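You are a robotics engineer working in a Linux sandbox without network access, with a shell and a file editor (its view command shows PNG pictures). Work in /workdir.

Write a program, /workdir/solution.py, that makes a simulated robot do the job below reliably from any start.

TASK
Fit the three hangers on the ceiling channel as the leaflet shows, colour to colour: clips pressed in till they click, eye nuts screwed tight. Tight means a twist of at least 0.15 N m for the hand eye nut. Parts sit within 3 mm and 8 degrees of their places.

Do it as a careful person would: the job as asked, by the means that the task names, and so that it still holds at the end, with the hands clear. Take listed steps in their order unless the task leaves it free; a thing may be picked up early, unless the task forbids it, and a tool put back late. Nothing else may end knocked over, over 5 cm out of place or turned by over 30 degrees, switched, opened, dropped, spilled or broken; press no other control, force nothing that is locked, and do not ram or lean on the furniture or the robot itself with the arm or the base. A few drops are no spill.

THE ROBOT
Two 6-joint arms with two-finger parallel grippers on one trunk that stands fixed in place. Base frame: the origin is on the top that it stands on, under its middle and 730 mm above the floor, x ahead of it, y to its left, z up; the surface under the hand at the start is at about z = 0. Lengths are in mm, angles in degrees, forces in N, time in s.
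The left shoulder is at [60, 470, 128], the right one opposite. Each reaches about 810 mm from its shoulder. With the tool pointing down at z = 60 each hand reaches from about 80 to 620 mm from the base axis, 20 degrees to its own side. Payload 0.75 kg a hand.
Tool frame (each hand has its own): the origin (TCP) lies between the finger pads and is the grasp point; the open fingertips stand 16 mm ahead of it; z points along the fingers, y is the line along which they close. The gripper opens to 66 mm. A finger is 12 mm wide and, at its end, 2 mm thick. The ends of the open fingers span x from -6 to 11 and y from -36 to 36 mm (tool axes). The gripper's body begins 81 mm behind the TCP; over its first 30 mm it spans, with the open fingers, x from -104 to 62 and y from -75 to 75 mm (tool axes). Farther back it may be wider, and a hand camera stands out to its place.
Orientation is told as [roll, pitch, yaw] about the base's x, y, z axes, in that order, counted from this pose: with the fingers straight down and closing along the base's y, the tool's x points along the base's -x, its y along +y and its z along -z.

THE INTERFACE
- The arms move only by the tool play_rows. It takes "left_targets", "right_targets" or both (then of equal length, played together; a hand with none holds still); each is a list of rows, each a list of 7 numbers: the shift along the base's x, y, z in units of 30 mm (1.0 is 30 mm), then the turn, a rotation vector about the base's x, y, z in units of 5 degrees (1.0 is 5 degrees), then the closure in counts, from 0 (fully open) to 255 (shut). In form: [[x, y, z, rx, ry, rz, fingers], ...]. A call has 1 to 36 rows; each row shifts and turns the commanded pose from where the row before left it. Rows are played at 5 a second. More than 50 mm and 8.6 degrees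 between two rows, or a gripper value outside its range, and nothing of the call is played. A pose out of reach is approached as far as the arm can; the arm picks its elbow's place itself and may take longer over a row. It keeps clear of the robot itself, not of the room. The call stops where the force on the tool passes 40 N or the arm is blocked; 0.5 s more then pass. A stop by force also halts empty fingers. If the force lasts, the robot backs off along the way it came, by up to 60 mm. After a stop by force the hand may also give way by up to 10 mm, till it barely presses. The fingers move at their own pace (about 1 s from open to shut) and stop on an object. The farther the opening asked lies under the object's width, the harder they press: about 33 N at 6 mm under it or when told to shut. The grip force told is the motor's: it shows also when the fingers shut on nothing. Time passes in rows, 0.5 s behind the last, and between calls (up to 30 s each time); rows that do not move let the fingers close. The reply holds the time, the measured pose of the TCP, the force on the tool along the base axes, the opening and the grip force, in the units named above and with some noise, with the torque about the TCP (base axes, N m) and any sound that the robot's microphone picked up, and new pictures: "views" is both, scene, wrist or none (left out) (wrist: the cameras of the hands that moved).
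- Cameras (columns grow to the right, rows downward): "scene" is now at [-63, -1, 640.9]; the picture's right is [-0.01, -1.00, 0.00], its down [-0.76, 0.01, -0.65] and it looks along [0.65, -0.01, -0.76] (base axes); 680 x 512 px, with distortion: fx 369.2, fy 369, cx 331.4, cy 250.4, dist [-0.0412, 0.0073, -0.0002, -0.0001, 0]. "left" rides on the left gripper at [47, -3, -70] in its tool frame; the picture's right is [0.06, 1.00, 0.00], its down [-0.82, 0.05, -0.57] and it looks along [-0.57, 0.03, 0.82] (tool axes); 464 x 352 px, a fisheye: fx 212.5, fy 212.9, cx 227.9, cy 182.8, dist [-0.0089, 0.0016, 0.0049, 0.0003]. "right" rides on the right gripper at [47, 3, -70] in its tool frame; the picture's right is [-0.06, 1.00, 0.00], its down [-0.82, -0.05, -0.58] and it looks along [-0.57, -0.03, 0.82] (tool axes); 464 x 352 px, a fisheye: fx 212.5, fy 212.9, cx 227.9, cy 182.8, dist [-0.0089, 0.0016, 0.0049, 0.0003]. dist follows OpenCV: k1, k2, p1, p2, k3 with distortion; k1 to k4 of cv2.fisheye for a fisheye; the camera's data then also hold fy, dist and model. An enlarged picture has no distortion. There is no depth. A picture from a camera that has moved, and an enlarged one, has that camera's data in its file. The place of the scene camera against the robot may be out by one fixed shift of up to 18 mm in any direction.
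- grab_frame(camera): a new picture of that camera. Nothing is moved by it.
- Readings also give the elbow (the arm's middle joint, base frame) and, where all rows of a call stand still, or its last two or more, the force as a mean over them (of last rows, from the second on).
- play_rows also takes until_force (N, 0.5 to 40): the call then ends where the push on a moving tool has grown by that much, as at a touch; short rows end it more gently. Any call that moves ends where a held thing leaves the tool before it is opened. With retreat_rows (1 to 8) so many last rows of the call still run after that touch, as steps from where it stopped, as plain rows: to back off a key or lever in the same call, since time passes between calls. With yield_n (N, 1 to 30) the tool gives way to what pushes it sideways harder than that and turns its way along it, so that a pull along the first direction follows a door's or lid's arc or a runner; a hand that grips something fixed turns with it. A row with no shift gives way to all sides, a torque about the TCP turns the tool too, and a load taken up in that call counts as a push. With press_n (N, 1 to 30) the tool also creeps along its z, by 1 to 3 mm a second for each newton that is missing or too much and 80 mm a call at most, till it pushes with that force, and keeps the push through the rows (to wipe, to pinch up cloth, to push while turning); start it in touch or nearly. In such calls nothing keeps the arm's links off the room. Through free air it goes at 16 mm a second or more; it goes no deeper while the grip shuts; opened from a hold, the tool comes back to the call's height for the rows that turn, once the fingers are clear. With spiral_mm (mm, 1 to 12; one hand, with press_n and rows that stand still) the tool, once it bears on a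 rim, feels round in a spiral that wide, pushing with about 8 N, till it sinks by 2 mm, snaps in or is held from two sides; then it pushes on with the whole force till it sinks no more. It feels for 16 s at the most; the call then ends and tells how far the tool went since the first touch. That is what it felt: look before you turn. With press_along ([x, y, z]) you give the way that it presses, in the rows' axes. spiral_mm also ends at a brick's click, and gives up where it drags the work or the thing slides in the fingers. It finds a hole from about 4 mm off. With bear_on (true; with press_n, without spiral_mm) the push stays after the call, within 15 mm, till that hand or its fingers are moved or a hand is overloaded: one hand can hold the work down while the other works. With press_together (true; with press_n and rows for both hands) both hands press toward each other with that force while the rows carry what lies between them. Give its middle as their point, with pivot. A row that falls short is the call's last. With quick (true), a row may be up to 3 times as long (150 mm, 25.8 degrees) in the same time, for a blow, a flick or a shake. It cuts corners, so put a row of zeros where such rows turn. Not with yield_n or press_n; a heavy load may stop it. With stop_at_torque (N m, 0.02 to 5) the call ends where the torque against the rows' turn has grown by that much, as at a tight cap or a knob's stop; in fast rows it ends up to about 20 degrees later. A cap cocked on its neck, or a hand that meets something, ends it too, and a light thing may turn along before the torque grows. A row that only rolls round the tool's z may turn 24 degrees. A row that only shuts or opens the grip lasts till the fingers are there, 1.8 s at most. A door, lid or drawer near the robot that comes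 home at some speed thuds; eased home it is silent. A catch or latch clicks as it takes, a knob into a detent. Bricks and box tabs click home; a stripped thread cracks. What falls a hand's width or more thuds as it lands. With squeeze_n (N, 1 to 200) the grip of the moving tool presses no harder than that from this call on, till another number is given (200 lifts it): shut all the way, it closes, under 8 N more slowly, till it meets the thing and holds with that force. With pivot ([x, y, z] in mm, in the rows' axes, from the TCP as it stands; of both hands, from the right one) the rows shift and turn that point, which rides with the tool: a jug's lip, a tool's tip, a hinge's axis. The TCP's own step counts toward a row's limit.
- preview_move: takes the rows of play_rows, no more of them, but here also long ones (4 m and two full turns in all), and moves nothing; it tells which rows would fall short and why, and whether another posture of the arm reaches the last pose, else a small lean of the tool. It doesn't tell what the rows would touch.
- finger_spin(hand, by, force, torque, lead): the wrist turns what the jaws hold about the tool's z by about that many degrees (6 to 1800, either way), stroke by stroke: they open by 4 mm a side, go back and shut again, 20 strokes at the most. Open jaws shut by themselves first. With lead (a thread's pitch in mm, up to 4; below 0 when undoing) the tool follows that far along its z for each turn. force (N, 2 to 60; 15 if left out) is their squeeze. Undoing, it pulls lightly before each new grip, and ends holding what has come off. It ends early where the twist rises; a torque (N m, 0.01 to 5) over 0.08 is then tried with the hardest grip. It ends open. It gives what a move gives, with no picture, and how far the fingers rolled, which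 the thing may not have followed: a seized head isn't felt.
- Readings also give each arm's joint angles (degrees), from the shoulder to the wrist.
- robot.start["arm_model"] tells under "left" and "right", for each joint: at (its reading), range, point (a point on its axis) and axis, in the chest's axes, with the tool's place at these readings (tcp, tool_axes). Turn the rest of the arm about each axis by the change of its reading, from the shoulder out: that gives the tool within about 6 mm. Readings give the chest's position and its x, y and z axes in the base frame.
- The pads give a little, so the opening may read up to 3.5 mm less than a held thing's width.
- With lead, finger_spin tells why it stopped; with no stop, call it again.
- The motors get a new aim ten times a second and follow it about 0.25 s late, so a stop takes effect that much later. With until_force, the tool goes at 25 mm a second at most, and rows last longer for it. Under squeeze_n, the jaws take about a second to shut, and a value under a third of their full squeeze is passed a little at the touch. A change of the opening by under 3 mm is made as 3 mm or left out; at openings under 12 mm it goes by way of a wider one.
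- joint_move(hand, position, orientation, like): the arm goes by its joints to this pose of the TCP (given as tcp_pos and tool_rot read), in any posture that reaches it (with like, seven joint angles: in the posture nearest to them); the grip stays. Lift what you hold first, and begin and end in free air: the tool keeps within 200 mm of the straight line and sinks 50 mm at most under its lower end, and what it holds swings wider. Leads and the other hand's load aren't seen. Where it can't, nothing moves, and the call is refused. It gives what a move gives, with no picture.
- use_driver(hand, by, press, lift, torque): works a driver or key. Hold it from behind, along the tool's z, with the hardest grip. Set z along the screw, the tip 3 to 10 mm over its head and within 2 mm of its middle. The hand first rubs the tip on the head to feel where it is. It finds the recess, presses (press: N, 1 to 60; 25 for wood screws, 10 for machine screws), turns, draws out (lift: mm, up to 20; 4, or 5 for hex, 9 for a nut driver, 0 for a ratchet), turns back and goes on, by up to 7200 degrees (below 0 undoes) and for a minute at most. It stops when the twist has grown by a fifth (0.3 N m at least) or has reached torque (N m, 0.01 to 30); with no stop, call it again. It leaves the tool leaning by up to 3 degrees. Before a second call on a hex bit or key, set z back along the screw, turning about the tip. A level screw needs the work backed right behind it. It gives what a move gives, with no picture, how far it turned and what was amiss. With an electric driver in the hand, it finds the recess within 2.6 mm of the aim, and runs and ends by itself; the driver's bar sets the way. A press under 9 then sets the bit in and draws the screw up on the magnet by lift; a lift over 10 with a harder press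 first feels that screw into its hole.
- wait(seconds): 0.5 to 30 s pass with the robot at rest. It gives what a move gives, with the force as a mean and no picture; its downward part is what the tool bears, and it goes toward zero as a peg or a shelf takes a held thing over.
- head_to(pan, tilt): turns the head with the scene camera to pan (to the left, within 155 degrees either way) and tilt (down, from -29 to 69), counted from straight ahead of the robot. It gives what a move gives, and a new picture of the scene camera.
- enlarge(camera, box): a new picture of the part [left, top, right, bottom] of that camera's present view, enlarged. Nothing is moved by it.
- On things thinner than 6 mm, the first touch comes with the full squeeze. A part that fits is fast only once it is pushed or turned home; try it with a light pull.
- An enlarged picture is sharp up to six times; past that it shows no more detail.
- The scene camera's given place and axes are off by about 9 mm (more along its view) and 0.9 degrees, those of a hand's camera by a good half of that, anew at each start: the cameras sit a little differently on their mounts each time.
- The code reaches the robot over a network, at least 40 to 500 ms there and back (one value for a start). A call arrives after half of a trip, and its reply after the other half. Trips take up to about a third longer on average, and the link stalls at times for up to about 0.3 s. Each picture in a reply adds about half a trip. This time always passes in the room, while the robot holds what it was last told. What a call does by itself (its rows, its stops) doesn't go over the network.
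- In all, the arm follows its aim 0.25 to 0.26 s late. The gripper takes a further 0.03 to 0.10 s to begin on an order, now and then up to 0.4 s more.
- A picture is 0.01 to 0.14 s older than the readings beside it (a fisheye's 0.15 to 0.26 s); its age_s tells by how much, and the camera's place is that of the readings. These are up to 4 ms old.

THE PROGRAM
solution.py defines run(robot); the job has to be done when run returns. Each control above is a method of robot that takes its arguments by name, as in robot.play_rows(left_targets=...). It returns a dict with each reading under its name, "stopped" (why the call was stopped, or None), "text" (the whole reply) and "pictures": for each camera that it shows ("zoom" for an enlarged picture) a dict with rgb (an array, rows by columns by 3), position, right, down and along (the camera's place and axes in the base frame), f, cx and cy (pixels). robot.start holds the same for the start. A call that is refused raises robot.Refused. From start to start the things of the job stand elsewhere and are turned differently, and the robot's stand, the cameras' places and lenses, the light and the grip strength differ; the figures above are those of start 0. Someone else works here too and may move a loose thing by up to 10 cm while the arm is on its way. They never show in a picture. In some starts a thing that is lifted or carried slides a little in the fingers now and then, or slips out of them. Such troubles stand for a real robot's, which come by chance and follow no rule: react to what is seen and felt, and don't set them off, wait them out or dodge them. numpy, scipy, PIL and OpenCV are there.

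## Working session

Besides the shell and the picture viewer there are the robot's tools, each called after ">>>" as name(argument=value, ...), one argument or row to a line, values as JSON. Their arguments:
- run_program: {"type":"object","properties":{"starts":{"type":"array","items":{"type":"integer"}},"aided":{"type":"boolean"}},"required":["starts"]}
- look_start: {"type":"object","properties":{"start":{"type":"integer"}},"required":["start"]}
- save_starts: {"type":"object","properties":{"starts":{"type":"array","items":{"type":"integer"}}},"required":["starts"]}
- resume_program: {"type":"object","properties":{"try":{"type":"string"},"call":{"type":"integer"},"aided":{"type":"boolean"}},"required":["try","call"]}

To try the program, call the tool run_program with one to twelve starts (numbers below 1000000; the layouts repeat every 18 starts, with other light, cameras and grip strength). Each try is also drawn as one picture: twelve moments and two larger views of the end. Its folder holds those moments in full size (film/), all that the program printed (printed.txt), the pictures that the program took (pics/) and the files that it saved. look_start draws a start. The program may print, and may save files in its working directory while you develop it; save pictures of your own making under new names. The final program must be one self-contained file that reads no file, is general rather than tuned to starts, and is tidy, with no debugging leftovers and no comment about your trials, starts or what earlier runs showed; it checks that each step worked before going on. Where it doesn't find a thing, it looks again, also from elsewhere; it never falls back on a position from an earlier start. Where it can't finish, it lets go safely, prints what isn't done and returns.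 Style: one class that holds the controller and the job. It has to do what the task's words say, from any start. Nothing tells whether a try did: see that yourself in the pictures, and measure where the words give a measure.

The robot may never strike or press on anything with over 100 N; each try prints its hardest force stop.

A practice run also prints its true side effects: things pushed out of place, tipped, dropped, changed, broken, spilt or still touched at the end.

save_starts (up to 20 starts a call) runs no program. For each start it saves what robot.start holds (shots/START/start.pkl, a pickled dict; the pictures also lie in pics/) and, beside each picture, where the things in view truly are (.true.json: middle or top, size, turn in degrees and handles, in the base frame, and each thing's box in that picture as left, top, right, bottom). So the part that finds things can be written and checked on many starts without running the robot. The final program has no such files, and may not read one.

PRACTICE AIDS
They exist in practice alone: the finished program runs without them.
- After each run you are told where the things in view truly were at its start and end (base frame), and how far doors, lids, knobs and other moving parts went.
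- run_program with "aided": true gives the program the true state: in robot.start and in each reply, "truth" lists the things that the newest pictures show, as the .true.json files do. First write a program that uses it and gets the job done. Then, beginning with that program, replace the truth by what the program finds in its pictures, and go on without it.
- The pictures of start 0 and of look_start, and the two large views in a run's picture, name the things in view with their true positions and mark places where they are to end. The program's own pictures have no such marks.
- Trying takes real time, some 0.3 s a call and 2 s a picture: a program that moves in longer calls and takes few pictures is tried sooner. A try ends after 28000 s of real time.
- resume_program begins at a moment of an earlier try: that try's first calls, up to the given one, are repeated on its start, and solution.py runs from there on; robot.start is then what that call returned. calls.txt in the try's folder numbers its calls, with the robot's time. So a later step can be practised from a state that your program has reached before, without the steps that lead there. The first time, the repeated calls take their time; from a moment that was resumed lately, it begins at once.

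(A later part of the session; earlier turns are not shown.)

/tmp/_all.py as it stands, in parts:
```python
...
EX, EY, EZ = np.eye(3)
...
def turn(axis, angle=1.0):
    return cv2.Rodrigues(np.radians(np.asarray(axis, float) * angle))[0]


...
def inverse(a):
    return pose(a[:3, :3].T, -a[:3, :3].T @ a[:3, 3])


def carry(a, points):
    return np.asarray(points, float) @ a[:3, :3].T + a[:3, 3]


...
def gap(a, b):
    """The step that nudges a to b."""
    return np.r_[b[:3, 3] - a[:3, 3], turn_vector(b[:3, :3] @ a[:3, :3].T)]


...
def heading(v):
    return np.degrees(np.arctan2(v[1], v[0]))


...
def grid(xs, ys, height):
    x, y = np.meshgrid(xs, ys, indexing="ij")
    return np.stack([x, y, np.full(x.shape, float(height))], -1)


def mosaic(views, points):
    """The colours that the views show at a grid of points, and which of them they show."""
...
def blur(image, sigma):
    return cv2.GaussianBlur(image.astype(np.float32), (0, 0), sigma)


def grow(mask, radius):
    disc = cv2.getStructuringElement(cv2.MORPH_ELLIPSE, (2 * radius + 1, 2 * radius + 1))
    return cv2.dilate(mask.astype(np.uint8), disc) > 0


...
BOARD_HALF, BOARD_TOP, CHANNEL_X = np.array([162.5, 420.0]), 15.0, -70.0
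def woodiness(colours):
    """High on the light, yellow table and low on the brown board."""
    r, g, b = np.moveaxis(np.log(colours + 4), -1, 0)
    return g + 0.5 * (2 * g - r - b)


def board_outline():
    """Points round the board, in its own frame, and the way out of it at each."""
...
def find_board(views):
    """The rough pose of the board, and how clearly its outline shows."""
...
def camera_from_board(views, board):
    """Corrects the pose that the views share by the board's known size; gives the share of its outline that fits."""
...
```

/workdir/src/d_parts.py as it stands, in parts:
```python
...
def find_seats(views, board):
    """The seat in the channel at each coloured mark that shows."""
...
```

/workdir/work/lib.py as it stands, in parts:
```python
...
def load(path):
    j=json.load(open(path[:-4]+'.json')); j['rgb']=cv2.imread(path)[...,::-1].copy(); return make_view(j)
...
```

View /workdir/runs/048_start63/film.png

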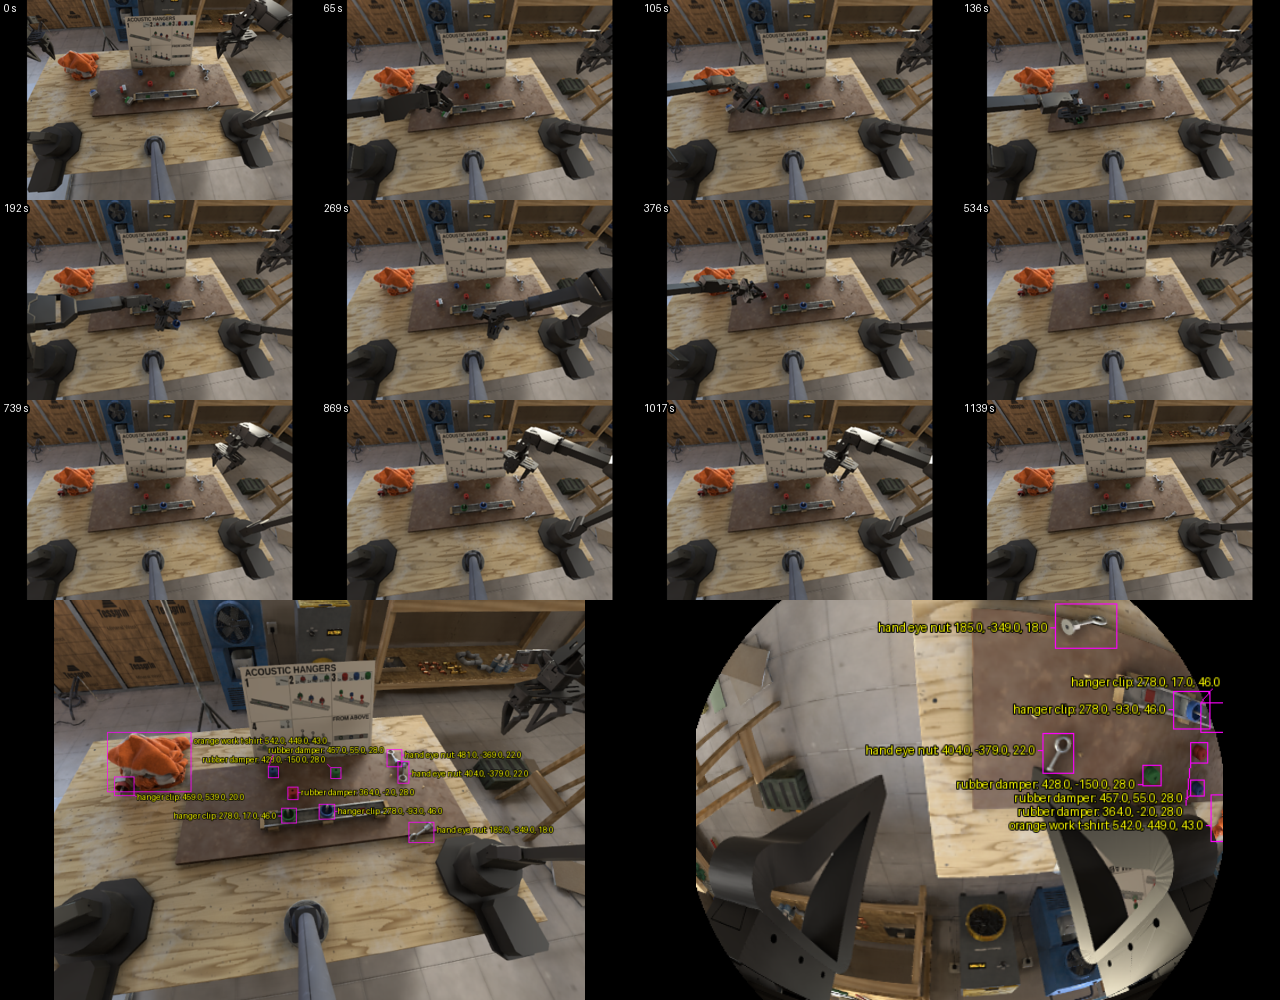

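```bash
cd /workdir && cat src/d_parts.py; cat > work/t_55.py <<'E'
import sys; sys.path.insert(0,'/workdir/work'); from lib import *
def groups(run):
    out=[]
    for p in sorted(glob.glob(f'/workdir/runs/{run}/pics/*.png'))[3:]:
        if 'scene' in p: out.append([p])
        elif 'zoom' in p and out and len(out[-1])<12: out[-1].append(p)
        else: break
    return out
if __name__=='__main__':
  for g in groups('048_start43'):
    sc=load(g[0]); board,cl=find_board([sc]); views=[load(p) for p in g[1:]]
    for v in views: v.pose=sc.pose
    sh=camera_from_board(views,board); seats=find_seats(views,board)
    print(g[0][-13:],round(cl,2),board[:3,3],round(heading(board[:3,0]),1),'share %.2f'%sh,{k:carry(inverse(board),v[:3,3]).round() for k,v in seats.items()})
E
python3 work/t_55.py
```

```text
# ---------------------------------------------------------------- the parts, and finding them

# A part's z is its axis, from its foot up. A seat's x runs along the channel, from the board under the mark's middle.
SHAPES = {
    "clip": [block((-19.75, -16.8, 0.2), (19.75, 16.8, 18.7)), rod(19.35, 18.7, 32.7, "colour", 15.7, 22),
             rod(3.05, 22, 56.7), rod(2.1, 56.7, 57.7)],
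    "damper": [rod(15, 2.5, 9.6, "colour"), rod(15, 16.4, 23.5, "colour"), rod(13.7, 0, 26, "colour", 3.6)],
    "nut": [rod(12, 0, 3.1), rod(7, 3.1, 20.9), rod(3.05, 20.9, 51), ring(11.9, 3, 65)]}
SEAT = [block((-12, -12, 1.1), (12, 12, 1.2), "colour")] + [solid for s in (-1, 1) for solid in (
    block((s * 21.25, -8, 1.2), (s * 22.75, 8, 4.2)), block((-45, s * 17.8, 17), (45, s * 22.5, 18)),
    block((-45, s * 21, 0), (45, s * 22.5, 17)))]
COLOURS = ("green", "blue", "red")
STACK = {"clip": 1.2, "damper": 22.0, "nut": 48.0}  # the height of a fitted clip over its seat, and of the others over it
ENTRY = {"clip": 17.0, "damper": 35.7, "nut": 9.7}  # how high over its place a part first meets the hanger
GRIP_HEIGHT = {"clip": 24, "damper": 29, "nut": 67}
# How a part can rest: its tilt, its roll about its axis, the height of its middle, and the turn that repeats its look.
RESTS = {"clip": ((0, 0, 29, 180), (81, 90, 21, 360), (90, 0, 20, 360)),
         "damper": ((0, 0, 13, 15), (90, 0, 15, 180)),
         "nut": ((0, 0, 40, 180), (97, 90, 7, 360))}
# At the board's edge a nut may also roll so that its ring dips, or slope from the board down to the table.
ROLLED_NUT = ((99, 50, 5, 360), (99, 130, 5, 360), (99, 0, 5, 360))
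SLOPING_NUT = ((109, 90, 15, 360), (85, 90, 15, 360))
# Against the channel a part can lodge at any tilt and roll.
LODGINGS = {"clip": [(0, 0)] + list(product(range(15, 136, 15), range(0, 180, 30))),
            "damper": list(product(range(0, 91, 15), [0])),
            "nut": list(product(range(60, 131, 10), range(0, 180, 45)))}
NUT_BALANCE = 29.0  # the height of the nut's centre of mass
OVERHANG = 14.0  # a part whose middle is no farther beyond the board's edge lies on the board


def hanger_shape(count):
    """A clip, with its damper if count is 2."""
    damper = [rod(s.radius, s.low + STACK["damper"], s.high + STACK["damper"], s.paint, s.bore) for s in SHAPES["damper"]]
    return SHAPES["clip"] + damper * (count > 1)


def resting(kind, rest, yaw, middle):
    rotation = turn(EZ, yaw) @ turn(EY, rest[0]) @ turn(EZ, rest[1])
    return pose(rotation, middle - rotation @ middle_of(SHAPES[kind]))


def bedded(place, roll, board, eye):
    """The place of a lying nut that looks the same from an eye but rests on what is under it, such as the board's edge."""
    ends, along, slopes = carry(place, [0 * EZ, 80 * EZ]), np.arange(81.0), np.arange(-0.45, 0.2, 0.01)
    girth = np.interp(along, (3, 4, 21, 22), (12, 7, 7, 3))
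    girth += abs(np.cos(np.radians(roll))) * np.sqrt(np.maximum(12 ** 2 - (along - 65) ** 2, 0))
    for _ in range(4):
        feet = (ground(board, np.linspace(*ends, len(along))) + girth - np.outer(slopes, along)).max(1)
        best = (feet + NUT_BALANCE * slopes).argmin()
        heights = feet[best] + slopes[best] * along[[0, -1]]
        ends = eye + (ends - eye) * ((heights - eye[2]) / (ends[:, 2] - eye[2]))[:, None]
    return resting("nut", (angle_between(ends[1] - ends[0], EZ), roll), heading(ends[1] - ends[0]), ends.mean(0))


def centre_of(part):
    return carry(part.place, middle_of(SHAPES[part.kind]))


def tilt_of(place):
    return angle_between(place[:3, 2], EZ)


def paint_evidence(colours):
    """For each paint, from -1 to 1, how surely each pixel shows it."""
    r, g, b = np.moveaxis(np.log(colours + 6), -1, 0)
    leads = {"green": 2 * g - r - b - 0.5, "blue": b - r - 0.3, "red": np.minimum(r + b - 2 * g - 0.35, r - b - 0.5),
             "cloth": np.minimum(r - b - 0.95, 0.3 - np.abs(r + b - 2 * g))}
    return {paint: np.clip(lead / 0.15, -1, 1) for paint, lead in leads.items()}


def edge_field(image, full):
    """Each edge as a vector of twice its angle, of length 1 from a slope of full on."""
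    dy, dx = np.gradient(image, axis=(0, 1))
    field = np.stack([(dx * dx - dy * dy).sum(-1), (2 * dx * dy).sum(-1)], -1)
    size = norm(field)[..., None] + 1e-9
    return field / size * np.minimum(np.sqrt(size) / full, 1)


def evidence_in(view, screens):
    """What a close-up shows of the paints, of metal and of edges, but for the known things that screen it."""
    evidence, light = paint_evidence(view.smooth), np.log(view.smooth + 12)
    around = np.log(cv2.medianBlur(view.smooth.astype(np.uint8), 61) + 12.0)
    r, g, b = np.moveaxis(light - around, -1, 0)
    grey = np.clip((b - r) / 0.05 - 1 + np.clip(g / 0.2, 0, 1.5), -1, 1)
    evidence["metal"] = np.minimum(grey, -np.max(list(evidence.values()), 0))
    evidence["edges"] = blur(edge_field(light, 0.12), 0.8)
    for image in evidence.values():
        image[~view.seen] = 0
    for shape, place, colour in screens:
        covered = grow(silhouette(shape, place, view), 2)
        for paint in {"metal", "edges", colour or "metal"}:
            evidence[paint][covered] = 0
    return evidence


def close_up(views, target, half=75):
    """A picture made from views with one eye, that looks at a target with one pixel to the millimetre."""
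    eye = views[0].pose[:3, 3]
    aimed = pose(swing(views[0].pose[:3, 2], target - eye) @ views[0].pose[:3, :3], eye)
    distance, span = norm(target - eye), np.arange(-half, half + 1)
    view = Record(pose=aimed, size=np.array([len(span)] * 2), model=None, dist=None, hidden=None,
                  focal=np.array([distance] * 2), centre=np.array([half, half], float))
    points = carry(aimed, grid(span, span, distance).swapaxes(0, 1))
    view.smooth, view.seen = mosaic(views, points)
    for each in views:
        if each.hidden is not None:
            pixels = project(each, points)
            view.seen &= (sample(each.hidden, pixels) == 0) | (border_distance(each, pixels) < 0)
    view.seen = ~grow(~view.seen, 2)
    return view


def matcher(view, evidence, kind, colour, reach=30):
    """A function that slides a resting part over a close-up at several yaws, and gives the best share, pixel and yaw."""
    maps = np.dstack([evidence[colour or "metal"], evidence["metal"], evidence["edges"]]).astype(np.float32)
    maps = cv2.copyMakeBorder(maps, *[reach] * 4, cv2.BORDER_CONSTANT)

    def match(place):
        picture = silhouette(SHAPES[kind], place, view)
        x, y, w, h = cv2.boundingRect(grow(picture, 3).astype(np.uint8))
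        picture = picture[y:y + h, x:x + w]
        rim = grow(picture, 3) & ~grow(picture, 1)
        masks = np.dstack([picture == 2, picture == 1]).astype(float)
        outline = edge_field(blur(masks, 0.8), 0.45)
        model = np.dstack([masks[..., 0] - rim * bool(colour), 0.4 * masks[..., 1] - 0.4 * rim, 2.5 * outline])
        scores = cv2.matchTemplate(maps[y:y + h + 2 * reach, x:x + w + 2 * reach], model.astype(np.float32), cv2.TM_CCORR)
        pixel = np.array(np.unravel_index(scores.argmax(), scores.shape))[::-1] - reach + view.centre
        return scores.max() / np.abs(model).sum(), pixel

    def best_yaw(rest, height, yaws):
        found = [(*match(resting(kind, rest, yaw, on_plane(view, view.centre, height))), yaw) for yaw in yaws]
        return max(found, key=lambda each: each[0])

    return best_yaw


def target_of(view):
    return carry(view.pose, EZ * view.focal[0])


def best_rests(view, evidence, kind, colour, board):
    """For each way that a part can rest, the place near the middle of a close-up that explains it best."""
    best_yaw, target, parts = matcher(view, evidence, kind, colour), target_of(view), []
    for rest in RESTS[kind] + (ROLLED_NUT + SLOPING_NUT) * bool(kind == "nut" and -40 < beyond_board(board, target) < 40):
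        overhang = -np.inf if rest in SLOPING_NUT else OVERHANG
        yaws = range(0, rest[3], 6 if kind == "nut" else 12)
        share, pixel, yaw = best_yaw(rest, ground(board, target, overhang) + rest[2], yaws)
        height = ground(board, on_plane(view, pixel, BOARD_TOP + rest[2]), overhang) + rest[2]
        place = resting(kind, rest, yaw, on_plane(view, pixel, height))
        if kind == "nut" and rest[0] and rest not in SLOPING_NUT:
            place = bedded(place, rest[1], board, view.pose[:3, 3])
        parts.append(Record(kind=kind, colour=colour, on=None, share=share, place=place))
    return parts


def rate(part, views, view, evidence, lean, hiders=()):
    """Fits a part to the views' edges, and rates how well it fits. Only a near camera can tell its height."""
    shape, near = SHAPES[part.kind], norm(views[0].pose[:3, 3] - part.place[:3, 3]) < 300
    spread = np.array([5, 5, 4 if near else 0.3, lean, lean, 10])
    part.place, edges = fit_edges(shape, part.place, views, spread, (3.5, 2, 1.2) + (0.8, 0.5) * bool(near), hiders)
    painted = evidence[part.colour][silhouette(shape, part.place, view) == 2].mean() if part.colour else 1
    part.fit = (edges + part.share) / 2 * np.clip(painted + 0.3, 0, 1)
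    return part


def at_channel(board, point):
    return (np.abs(carry(inverse(board), point)[:2] - (CHANNEL_X, 0)) < (62, 225)).all()


def lodged(place, shape, board, eye):
    """The lowest place that looks the same from an eye, and at which a shape hardly cuts into the channel."""
    walls = np.array([grid(CHANNEL_X + np.array([-22, -18, 18, 22]), np.arange(-190, 191, 2), z) for z in (23, 28, 33)])
    middle, lowest = carry(place, middle_of(shape)), carry(place, corners_of(shape))[:, 2].min()
    for height in BOARD_TOP + np.arange(1, 20):
        found = shifted(place, (eye - middle) * (height - lowest) / (eye - middle)[2])
        if distance_to(shape, carry(inverse(found) @ board, walls)).min() > -1.5:
            break
    return found


def lodged_part(views, view, kind, colour, board, screens):
    """The likeliest place of a part that may lie in any way, in the channel or on it, and be partly hidden there."""
    others = [screen for screen in screens if screen[0] is not CHANNEL]
    hiders = [(WALLS, board)] + [(shape, place) for shape, place, _ in others if norm(place[:3, 3] - target_of(view)) < 70]
    evidence = {**evidence_in(view, others), "metal": evidence_in(view, screens)["metal"]}
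    for shape, place in hiders * bool(colour):
        evidence[colour][(silhouette(shape, place, view) > 0) & (evidence[colour] < 0)] = 0
    best_yaw, found, parts = matcher(view, evidence, kind, colour, 45 if kind == "nut" else 30), [], []
    eye, height = view.pose[:3, 3], BOARD_TOP + 22
    for rest in LODGINGS[kind]:
        share, pixel, yaw = best_yaw(rest, height, range(0, 360, 8 if kind == "nut" else 15))
        found.append((share, resting(kind, rest, yaw, on_plane(view, pixel, height))))
    for (share, place), nearer in product(sorted(found, key=lambda each: -each[0])[:5], (-4, 0, 4)):
        place = shifted(lodged(place, SHAPES[kind], board, eye), -nearer * view.pose[:3, 2])
        part = Record(kind=kind, colour=colour, on=None, share=share, place=place)
        parts.append(rate(part, views, view, evidence, 10, hiders))
    best = max(parts, key=lambda part: part.fit)
    best.fit -= 0.05
    return best


def best_part(views, view, kind, colour, board, screens, may_lodge, known=None):
    """The part's likeliest place near the middle of a close-up, and how well it fits."""
    evidence = evidence_in(view, screens)
    parts = best_rests(view, evidence, kind, colour, board)
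    most = max(part.share for part in parts)
    if known is not None:
        parts.append(Record(kind=kind, colour=colour, on=None, share=most, place=known))
    for part in parts:
        part.fit = 0.0
        if part.share > max(most - 0.1, 0.2):
            rate(part, views, view, evidence, 0.7 if tilt_of(part.place) < 3 else 4)
    if may_lodge and max(part.fit for part in parts) < 0.55 and at_channel(board, target_of(view)):
        parts.append(lodged_part(views, view, kind, colour, board, screens))
    return max(parts, key=lambda part: part.fit)


def likeliest(shape, paint, places, view, count):
    """Of many places for a shape, some unlike ones at which it follows a picture's edges and its paint's border best."""
    points, along, _ = visible_edges(shape, places[0], Record(**{**vars(view), "hidden": None}))
    scale = view.focal[0] / norm(carry(places[0], middle_of(shape)) - view.pose[:3, 3])
    field = blur(edge_field(np.log(view.smooth + 12), 0.04) * (view.hidden == 0)[..., None], 0.7 * scale)

    def edges_at(place):
        pixels = project(view, carry(place, points))
        return pixels, unit(project(view, carry(place, points + 0.5 * along)) - pixels)[:, ::-1] * [-1, 1]

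    def across(image, pixels, normals):
        return sample(image, pixels + 1.5 * scale * normals) - sample(image, pixels - 1.5 * scale * normals)

    def score(place):
        pixels, normals = edges_at(place)
        x, y = normals.T
        total = (sample(field, pixels) * np.c_[x * x - y * y, 2 * x * y]).sum(1) + border * across(paint, pixels, normals)
        return np.sum(total * (border_distance(view, pixels) > 0))

    border, best = across(np.float32(silhouette(shape, places[0], view) == 2), *edges_at(places[0])), []
    for place in sorted(places, key=score, reverse=True):
        if len(best) < count and all(norm(carry(place, points) - carry(other, points)).max() > 3.5 for other in best):
            best.append(place)
    return best


def find_grip(shape, colour, grip, view):
    """How a part sits between the fingers, where it may have slid or swung, and how well that fits; in the tool's frame."""
    paint = np.float32(paint_evidence(view.smooth)[colour] / 2 + 0.5 if colour else 0 * view.hidden)
    expected = len(visible_edges(shape, grip, view)[0])

    def fitted_from(place):
        place, share = fit_edges(shape, place, [view], np.array([2, 0.4, 2, 0.7, 2.5, 0.7]), (3, 2, 1.2, 0.8, 0.5))
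        share *= min(len(visible_edges(shape, place, view)[0]) / (expected + 1), 1)
        if colour:
            drawn = silhouette(shape, place, view)
            inside, rim = (mask & (view.hidden == 0) for mask in (drawn == 2, grow(drawn, 12) & ~grow(drawn, 3)))
            share *= min(paint[inside].sum() / (inside.sum() + 1) - paint[rim].sum() / (rim.sum() + 1) + 0.1, 1)
        return place, share

    stayed = fitted_from(grip)
    if stayed[1] > 0.75:
        return stayed
    slides = product(range(-12, 13, 2), range(-8, 23, 3), range(-35, 36, 5))
    places = [grip] + [pose(turn(EY, swung), (x, 0, z)) @ grip for x, z, swung in slides]
    slid = max(map(fitted_from, likeliest(shape, paint, places, view, 8)), key=lambda found: found[1])
    return slid if slid[1] > stayed[1] + 0.08 else stayed


def blobs(mask, points, least):
    """Points spread over the larger patches of a mask."""
    _, labels, stats, _ = cv2.connectedComponentsWithStats(mask.astype(np.uint8))
    seeds = []
    for label in np.nonzero(stats[1:, 4] >= least)[0] + 1:
        patch = points[labels == label]
        while len(patch) >= least:
            seeds.append(patch[norm(patch - patch[norm(patch - patch.mean(0)).argmax()]) < 85].mean(0))
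            patch = patch[norm(patch - seeds[-1]) > 48]
    return seeds


def overview_of(views, board, screens):
    """The evidence over the whole place of work, and where each of its pixels lies at a part's height."""
    eye, ahead = views[0].pose[:3, 3], np.mean([on_plane(view, view.size / 2, 28) for view in views], 0)
    overview = close_up(views, ahead, int(0.8 * norm(ahead - eye)))
    at = on_plane(overview, grid(*[np.arange(overview.size[0])] * 2, 0).swapaxes(0, 1)[..., :2], 28)
    overview.seen &= ((at - eye) @ overview.pose[:3, 2] > 0) & (norm(at - eye) < 2.2 * eye[2])
    x, y, _ = np.moveaxis(carry(inverse(board), at), -1, 0)
    overview.seen &= (beyond_board(board, at) < 220) & ((x < 185) | (np.abs(y) > 240)) & (y > -510)
    return overview, evidence_in(overview, screens), at


def find_parts(views, board, wanted, screens, doubted):
    """The loose parts that views with one eye show. Wanted lists their kinds and colours.

    A match counts for less at a doubted place, where a closer look has shown nothing."""
    _, evidence, at = overview_of(views, board, screens)
    evidence["metal"] = np.minimum(blur(evidence["metal"], 1), 3 * blur(norm(evidence["edges"]), 3) - 1)
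    trials = [Record(kind=kind, colour=colour, view=close_up(views, seed), part=None)
              for kind, colour in dict.fromkeys(wanted)
              for seed in blobs(evidence[colour or "metal"] > 0.2, at, 120 if colour else 200)]
    parts, wanted, screens = [], list(wanted), list(screens)
    for colours, may_lodge in product((COLOURS, (None,)), (False, True)):
        for trial in trials:
            if at_channel(board, target_of(trial.view)):
                trial.part = None
        while True:
            left = [trial for trial in trials if (trial.kind, trial.colour) in wanted and trial.colour in colours]
            for trial in left:
                if trial.part is None:
                    trial.part = best_part(views, trial.view, trial.kind, trial.colour, board, screens, may_lodge)
                    trial.part.fit -= 0.07 * sum(norm(centre_of(trial.part) - place) < 40 for place in doubted)
            part = max((trial.part for trial in left), key=lambda p: p.fit, default=None)
            if part is None or part.fit < (0.32 if may_lodge else 0.5):
                break
            parts.append(part)
            part.views = [max(views, key=lambda view: border_distance(view, project(view, centre_of(part))))]
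            wanted.remove((part.kind, part.colour))
            screens.append((SHAPES[part.kind], part.place, part.colour))
            for trial in left:
                if norm(trial.part.place[:3, 3] - part.place[:3, 3]) < 80 and trial.colour == part.colour:
                    trial.part = None
    return parts


def find_seats(views, board):
    """The seat in the channel at each coloured mark that shows."""
    points = carry(board, grid(CHANNEL_X + np.arange(-6, 12), np.arange(-175, 175), BOARD_TOP + 1.2))
    evidence, seats = paint_evidence(mosaic(views, points)[0]), {}
    for colour in COLOURS:
        share = np.clip(evidence[colour], 0, 1).mean(0)
        score = np.convolve(share, np.r_[[-1] * 6, [1] * 25, [-1] * 6] / 25, "same")
        if score.max() > 0.4:
            middle = carry(board, (CHANNEL_X, np.convolve(score, np.ones(5), "same").argmax() - 175, BOARD_TOP))
            seats[colour] = pose(board[:3, :3] @ turn(EZ, 90), middle)
    return seats


def find_leaflet(view, board):
    """The pose of the foot of the leaflet that leans back behind the board; it is less yellow than the table."""
    foot = board @ pose(turn(EY, 19), (BOARD_HALF[0] + 2, 0, 0))
    colours = np.log(mosaic([view], carry(foot, grid(np.arange(30, 90), np.arange(-340, 341), 0)[..., ::-1]))[0] + 6)
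    yellow = np.median(colours @ [0, 1.3, -1], 0)
    score = np.convolve(yellow, np.r_[[1] * 20, [-1] * 20, [0] * 371, [-1] * 20, [1] * 20], "valid")
    return foot @ pose(position=(score.argmax() - len(score) // 2) * EY)


def find_cloth(views, board):
    """Strips that cover the cloth beside the board."""
    points, cell = carry(board, grid(np.arange(-300, 300, 2), np.arange(-700, 700, 2), 4)), 6
    colours, seen = mosaic(views, points)
    cloth = (paint_evidence(colours)["cloth"] > 0) & seen & (beyond_board(board, points) > 0)
    cloth = cv2.erode(cloth.astype(np.uint8), np.ones((4, 4)))
    cloth = cv2.morphologyEx(cloth, cv2.MORPH_CLOSE, np.ones((25, 25)))[::cell, ::cell]
    strips = []
    for row, flags in enumerate(cloth):
        for first, after in np.nonzero(np.diff(np.r_[0, flags, 0]))[0].reshape(-1, 2):
            low, high = 2 * cell * (np.array([(row, first), (row + 1, after)]) - 0.5) - (300, 700)
            strips.append([block(np.r_[low, 0], np.r_[high, 40])])
    return strips
006_scene.png 0.78 [312. -71.   0.] 3.0 share 0.71 {}
013_scene.png 0.79 [309. -80.   0.] 3.0 share 0.74 {}
020_scene.png 0.77 [318. -68.   0.] 3.0 share 0.72 {}
030_scene.png 0.77 [318. -71.   0.] 3.0 share 0.74 {}
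```

View /workdir/runs/048_start43/pics/006_scene.png

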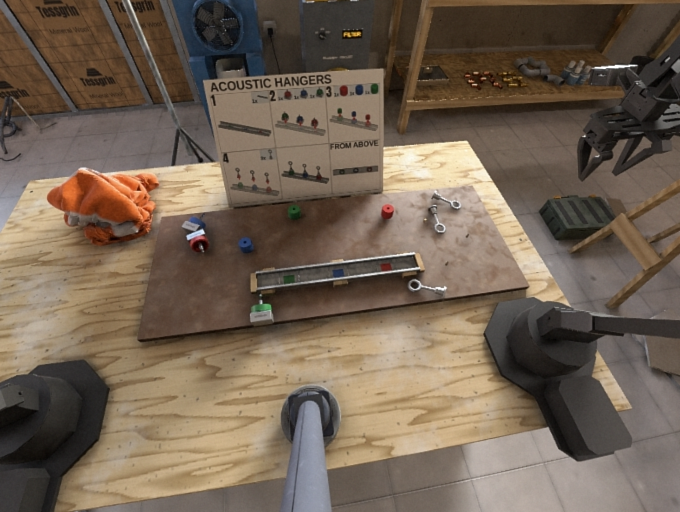

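```bash
cd /workdir && cat > work/t_56.py <<'E'
import sys; sys.path.insert(0,'/workdir/work'); from t_55 import *
g=groups('048_start43')[0]
sc=load(g[0]); board,cl=find_board([sc]); views=[load(p) for p in g[1:]]
for v in views: v.pose=sc.pose
def top(views):
    P=carry(board,grid(np.arange(230,-230,-1),np.arange(480,-480,-1),BOARD_TOP)); im=mosaic(views,P)[0].astype(np.uint8).copy()
    cv2.rectangle(im,(60,67),(900,392),(255,0,0),1); cv2.rectangle(im,(300,278),(660,322),(0,255,0),1); return im
a=top(views); sh=camera_from_board(views,board); print(gap(sc.pose,views[0].pose)); b=top(views)
cv2.imwrite('/workdir/work/a.png',np.vstack([a,b])[...,::-1])
E
python3 work/t_56.py
```

```text
[   7.3  -114.39   -0.98    6.33   -0.33    2.41]
```

View /workdir/work/a.png

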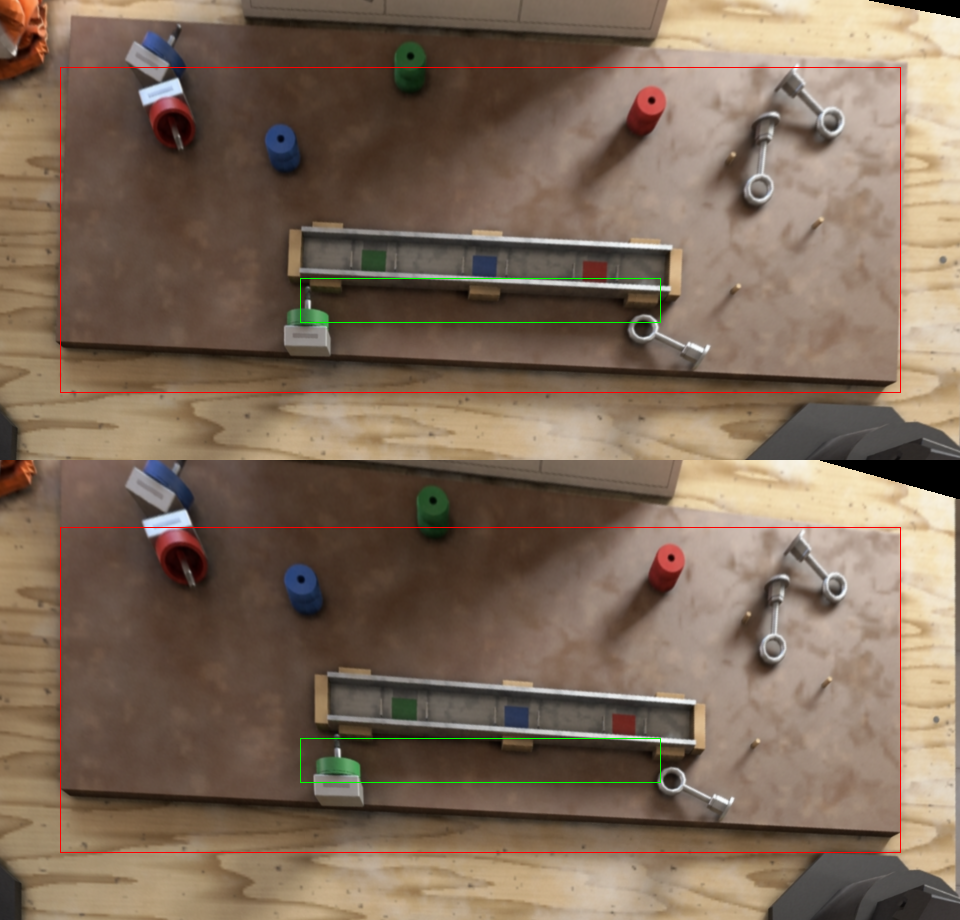

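```bash
cd /workdir && cat > work/t_57.py <<'E'
import sys; sys.path.insert(0,'/workdir/work'); from t_55 import *
g=groups('048_start43')[0]; views=[load(g[0])]
cell = 3.0
xs, ys = np.arange(0, 750, cell), np.arange(-800, 800, cell)
colours, seen = mosaic(views, grid(xs, ys, BOARD_TOP))
w=woodiness(colours)
slopes = [np.clip(g, -0.03, 0.03) * ~grow(~seen, 4) for g in np.gradient(blur(w, 2))]
points, outward = board_outline()
im=colours.astype(np.uint8).copy(); sl=np.dstack([(128+slopes[0]*4000),(128+slopes[1]*4000),0*w+128]).astype(np.uint8)
for yaw in np.arange(-4.5, 4.6, 1.5):
    for scale in (0.96, 1.0, 1.04):
        at = np.round((points @ turn(EZ, yaw).T)[:, :2] * scale / cell).astype(int)
        low, total = at.min(0), 0
        for slope, weight in zip(slopes, turn(EZ, yaw) @ outward.T):
            kernel = np.zeros(at.max(0) - low + 1, np.float32)
            kernel[tuple((at - low).T)] = weight / (0.03 * len(at))
            total = total + cv2.matchTemplate(slope.astype(np.float32), kernel, cv2.TM_CCORR)
        i, j = np.unravel_index(total.argmax(), total.shape)
        pts=at-low+[i,j]; o=outward@turn(EZ,yaw).T; sc=(slopes[0][tuple(pts.T)]*o[:,0]+slopes[1][tuple(pts.T)]*o[:,1])/0.03
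        print(yaw,scale,round(total[i,j],2),xs[i-low[0]],ys[j-low[1]],sc.reshape(4,60).mean(1))
        if (yaw,scale) in ((0,1.0),(3,1.0)):
            for p in pts: im[p[0],p[1]]=sl[p[0],p[1]]=(255,0,0) if yaw else (0,255,0)
out=np.vstack([im[::-1,::-1],sl[::-1,::-1]]); cv2.imwrite('/workdir/work/a.png',cv2.resize(out,None,fx=2,fy=2,interpolation=0)[...,::-1])
E
python3 work/t_57.py
```

```text
-4.5 0.96 0.5 381.0 169.0 [0.56 0.5  0.36 0.59]
-4.5 1.0 0.67 306.0 -68.0 [0.29 0.74 0.84 0.79]
-4.5 1.04 0.46 306.0 -74.0 [0.23 0.61 0.72 0.28]
-3.0 0.96 0.51 312.0 -50.0 [0.22 0.84 0.9  0.09]
-3.0 1.0 0.68 309.0 -68.0 [0.23 0.7  0.89 0.91]
-3.0 1.04 0.47 306.0 -77.0 [0.23 0.67 0.82 0.16]
-1.5 0.96 0.56 480.0 157.0 [0.52 0.57 0.41 0.74]
-1.5 1.0 0.71 321.0 -68.0 [0.06 0.9  0.91 1.  ]
-1.5 1.04 0.59 336.0 -56.0 [ 0.72  0.77 -0.1   0.98]
0.0 0.96 0.55 357.0 -89.0 [0.83 0.22 0.14 1.  ]
0.0 1.0 0.76 333.0 -71.0 [0.13 0.99 0.9  1.  ]
0.0 1.04 0.68 339.0 -59.0 [ 0.81  0.98 -0.03  0.96]
1.5 0.96 0.58 315.0 -89.0 [0.17 0.99 0.14 1.  ]
1.5 1.0 0.73 306.0 -71.0 [0.17 0.82 0.93 1.  ]
1.5 1.04 0.61 333.0 -62.0 [0.31 1.   0.18 0.95]
3.0 0.96 0.59 312.0 -89.0 [0.23 0.99 0.14 0.99]
3.0 1.0 0.78 312.0 -71.0 [0.27 0.97 0.92 0.97]
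3.0 1.04 0.55 321.0 -62.0 [0.09 0.95 0.24 0.92]
4.5 0.96 0.54 366.0 151.0 [0.57 0.56 0.36 0.67]
4.5 1.0 0.72 309.0 -71.0 [0.24 0.83 0.93 0.9 ]
4.5 1.04 0.56 312.0 -65.0 [0.26 0.8  0.46 0.72]
```

View /workdir/work/a.png

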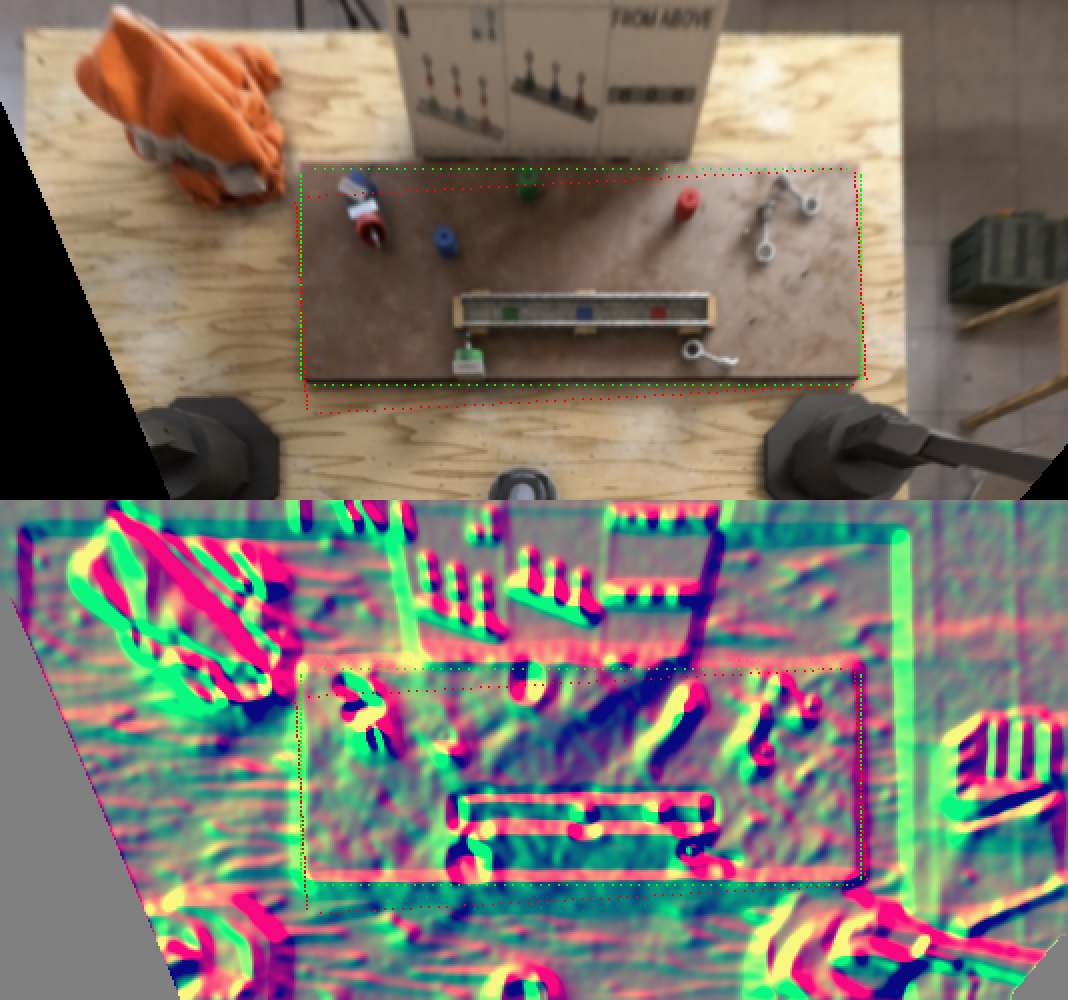

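```bash
cd /workdir && ls -d runs/*/ | wc -l; for d in runs/*/; do f=$(ls $d/pics/00[4-9]_scene.png 2>/dev/null | head -1); [ -n "$f" ] && echo -n "${d#runs/}$(basename $f | cut -c1-3) "; done; echo; ls shots | tr '\n' ' '; echo; awk '{print $4}' runs/048_start63/calls.txt | uniq -c | awk '{s+=$1; if($2=="enlarge" && $1>4) print s-$1+1, $1}' | while read a n; do sed -n "${a}p" runs/048_start63/calls.txt; done | head -20; cat work/devsol.py
```

```text
130
004_start0/004 005_start0/005 005_start11/005 005_start13/006 006_start0/006 007_start0/006 012_start0/006 012_start1/006 012_start2/006 012_start3/006 012_start4/006 012_start5/006 012_start7/006 012_start8/006 013_start0/004 014_start0/004 027_start1/006 028_start1/006 028_start2/006 029_start3/006 029_start4/006 029_start5/006 029_start6/006 032_start10/006 032_start11/006 032_start12/006 032_start2/006 032_start5/006 032_start7/006 032_start8/006 032_start9/006 034_start12/006 034_start13/006 034_start14/006 034_start15/006 034_start16/006 034_start4/006 034_start6/006 034_start9/006 035_start0/006 035_start10/006 035_start12/006 035_start13/006 035_start14/006 035_start15/006 035_start16/006 035_start17/006 036_start13/006 036_start14/006 037_start18/006 037_start19/006 037_start20/006 037_start22/006 037_start24/006 037_start27/006 037_start30/006 037_start31/006 037_start32/006 037_start33/006 038_start21/006 038_start23/006 038_start25/006 038_start26/006 038_start28/006 038_start29/006 038_start34/006 038_start35/006 038_start49/006 038_start50/006 039_start1/006 039_start2/006 039_start3/006 039_start5/006 039_start7/006 039_start8/006 044_start36/006 044_start37/006 044_start38/006 044_start39/006 044_start40/006 044_start41/006 044_start42/006 044_start45/006 044_start47/006 044_start48/006 046_start36/006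 048_start43/006 048_start44/006 048_start46/006 048_start51/006 048_start52/006 048_start53/006 048_start54/006 048_start59/006 048_start63/006 048_start68/006 
0 1 10 11 12 13 14 15 16 17 2 3 4 5 6 7 8 9 
6 9.6 s enlarge
171 336.7 s enlarge
193 385.4 s enlarge
280 533.9 s enlarge
367 679.8 s enlarge
454 825.9 s enlarge
541 974.0 s enlarge
628 1122.0 s enlarge
import sys; sys.path.insert(0,'/workdir/work')
from dev import *
def run(robot):
    Dev(robot).run()
```

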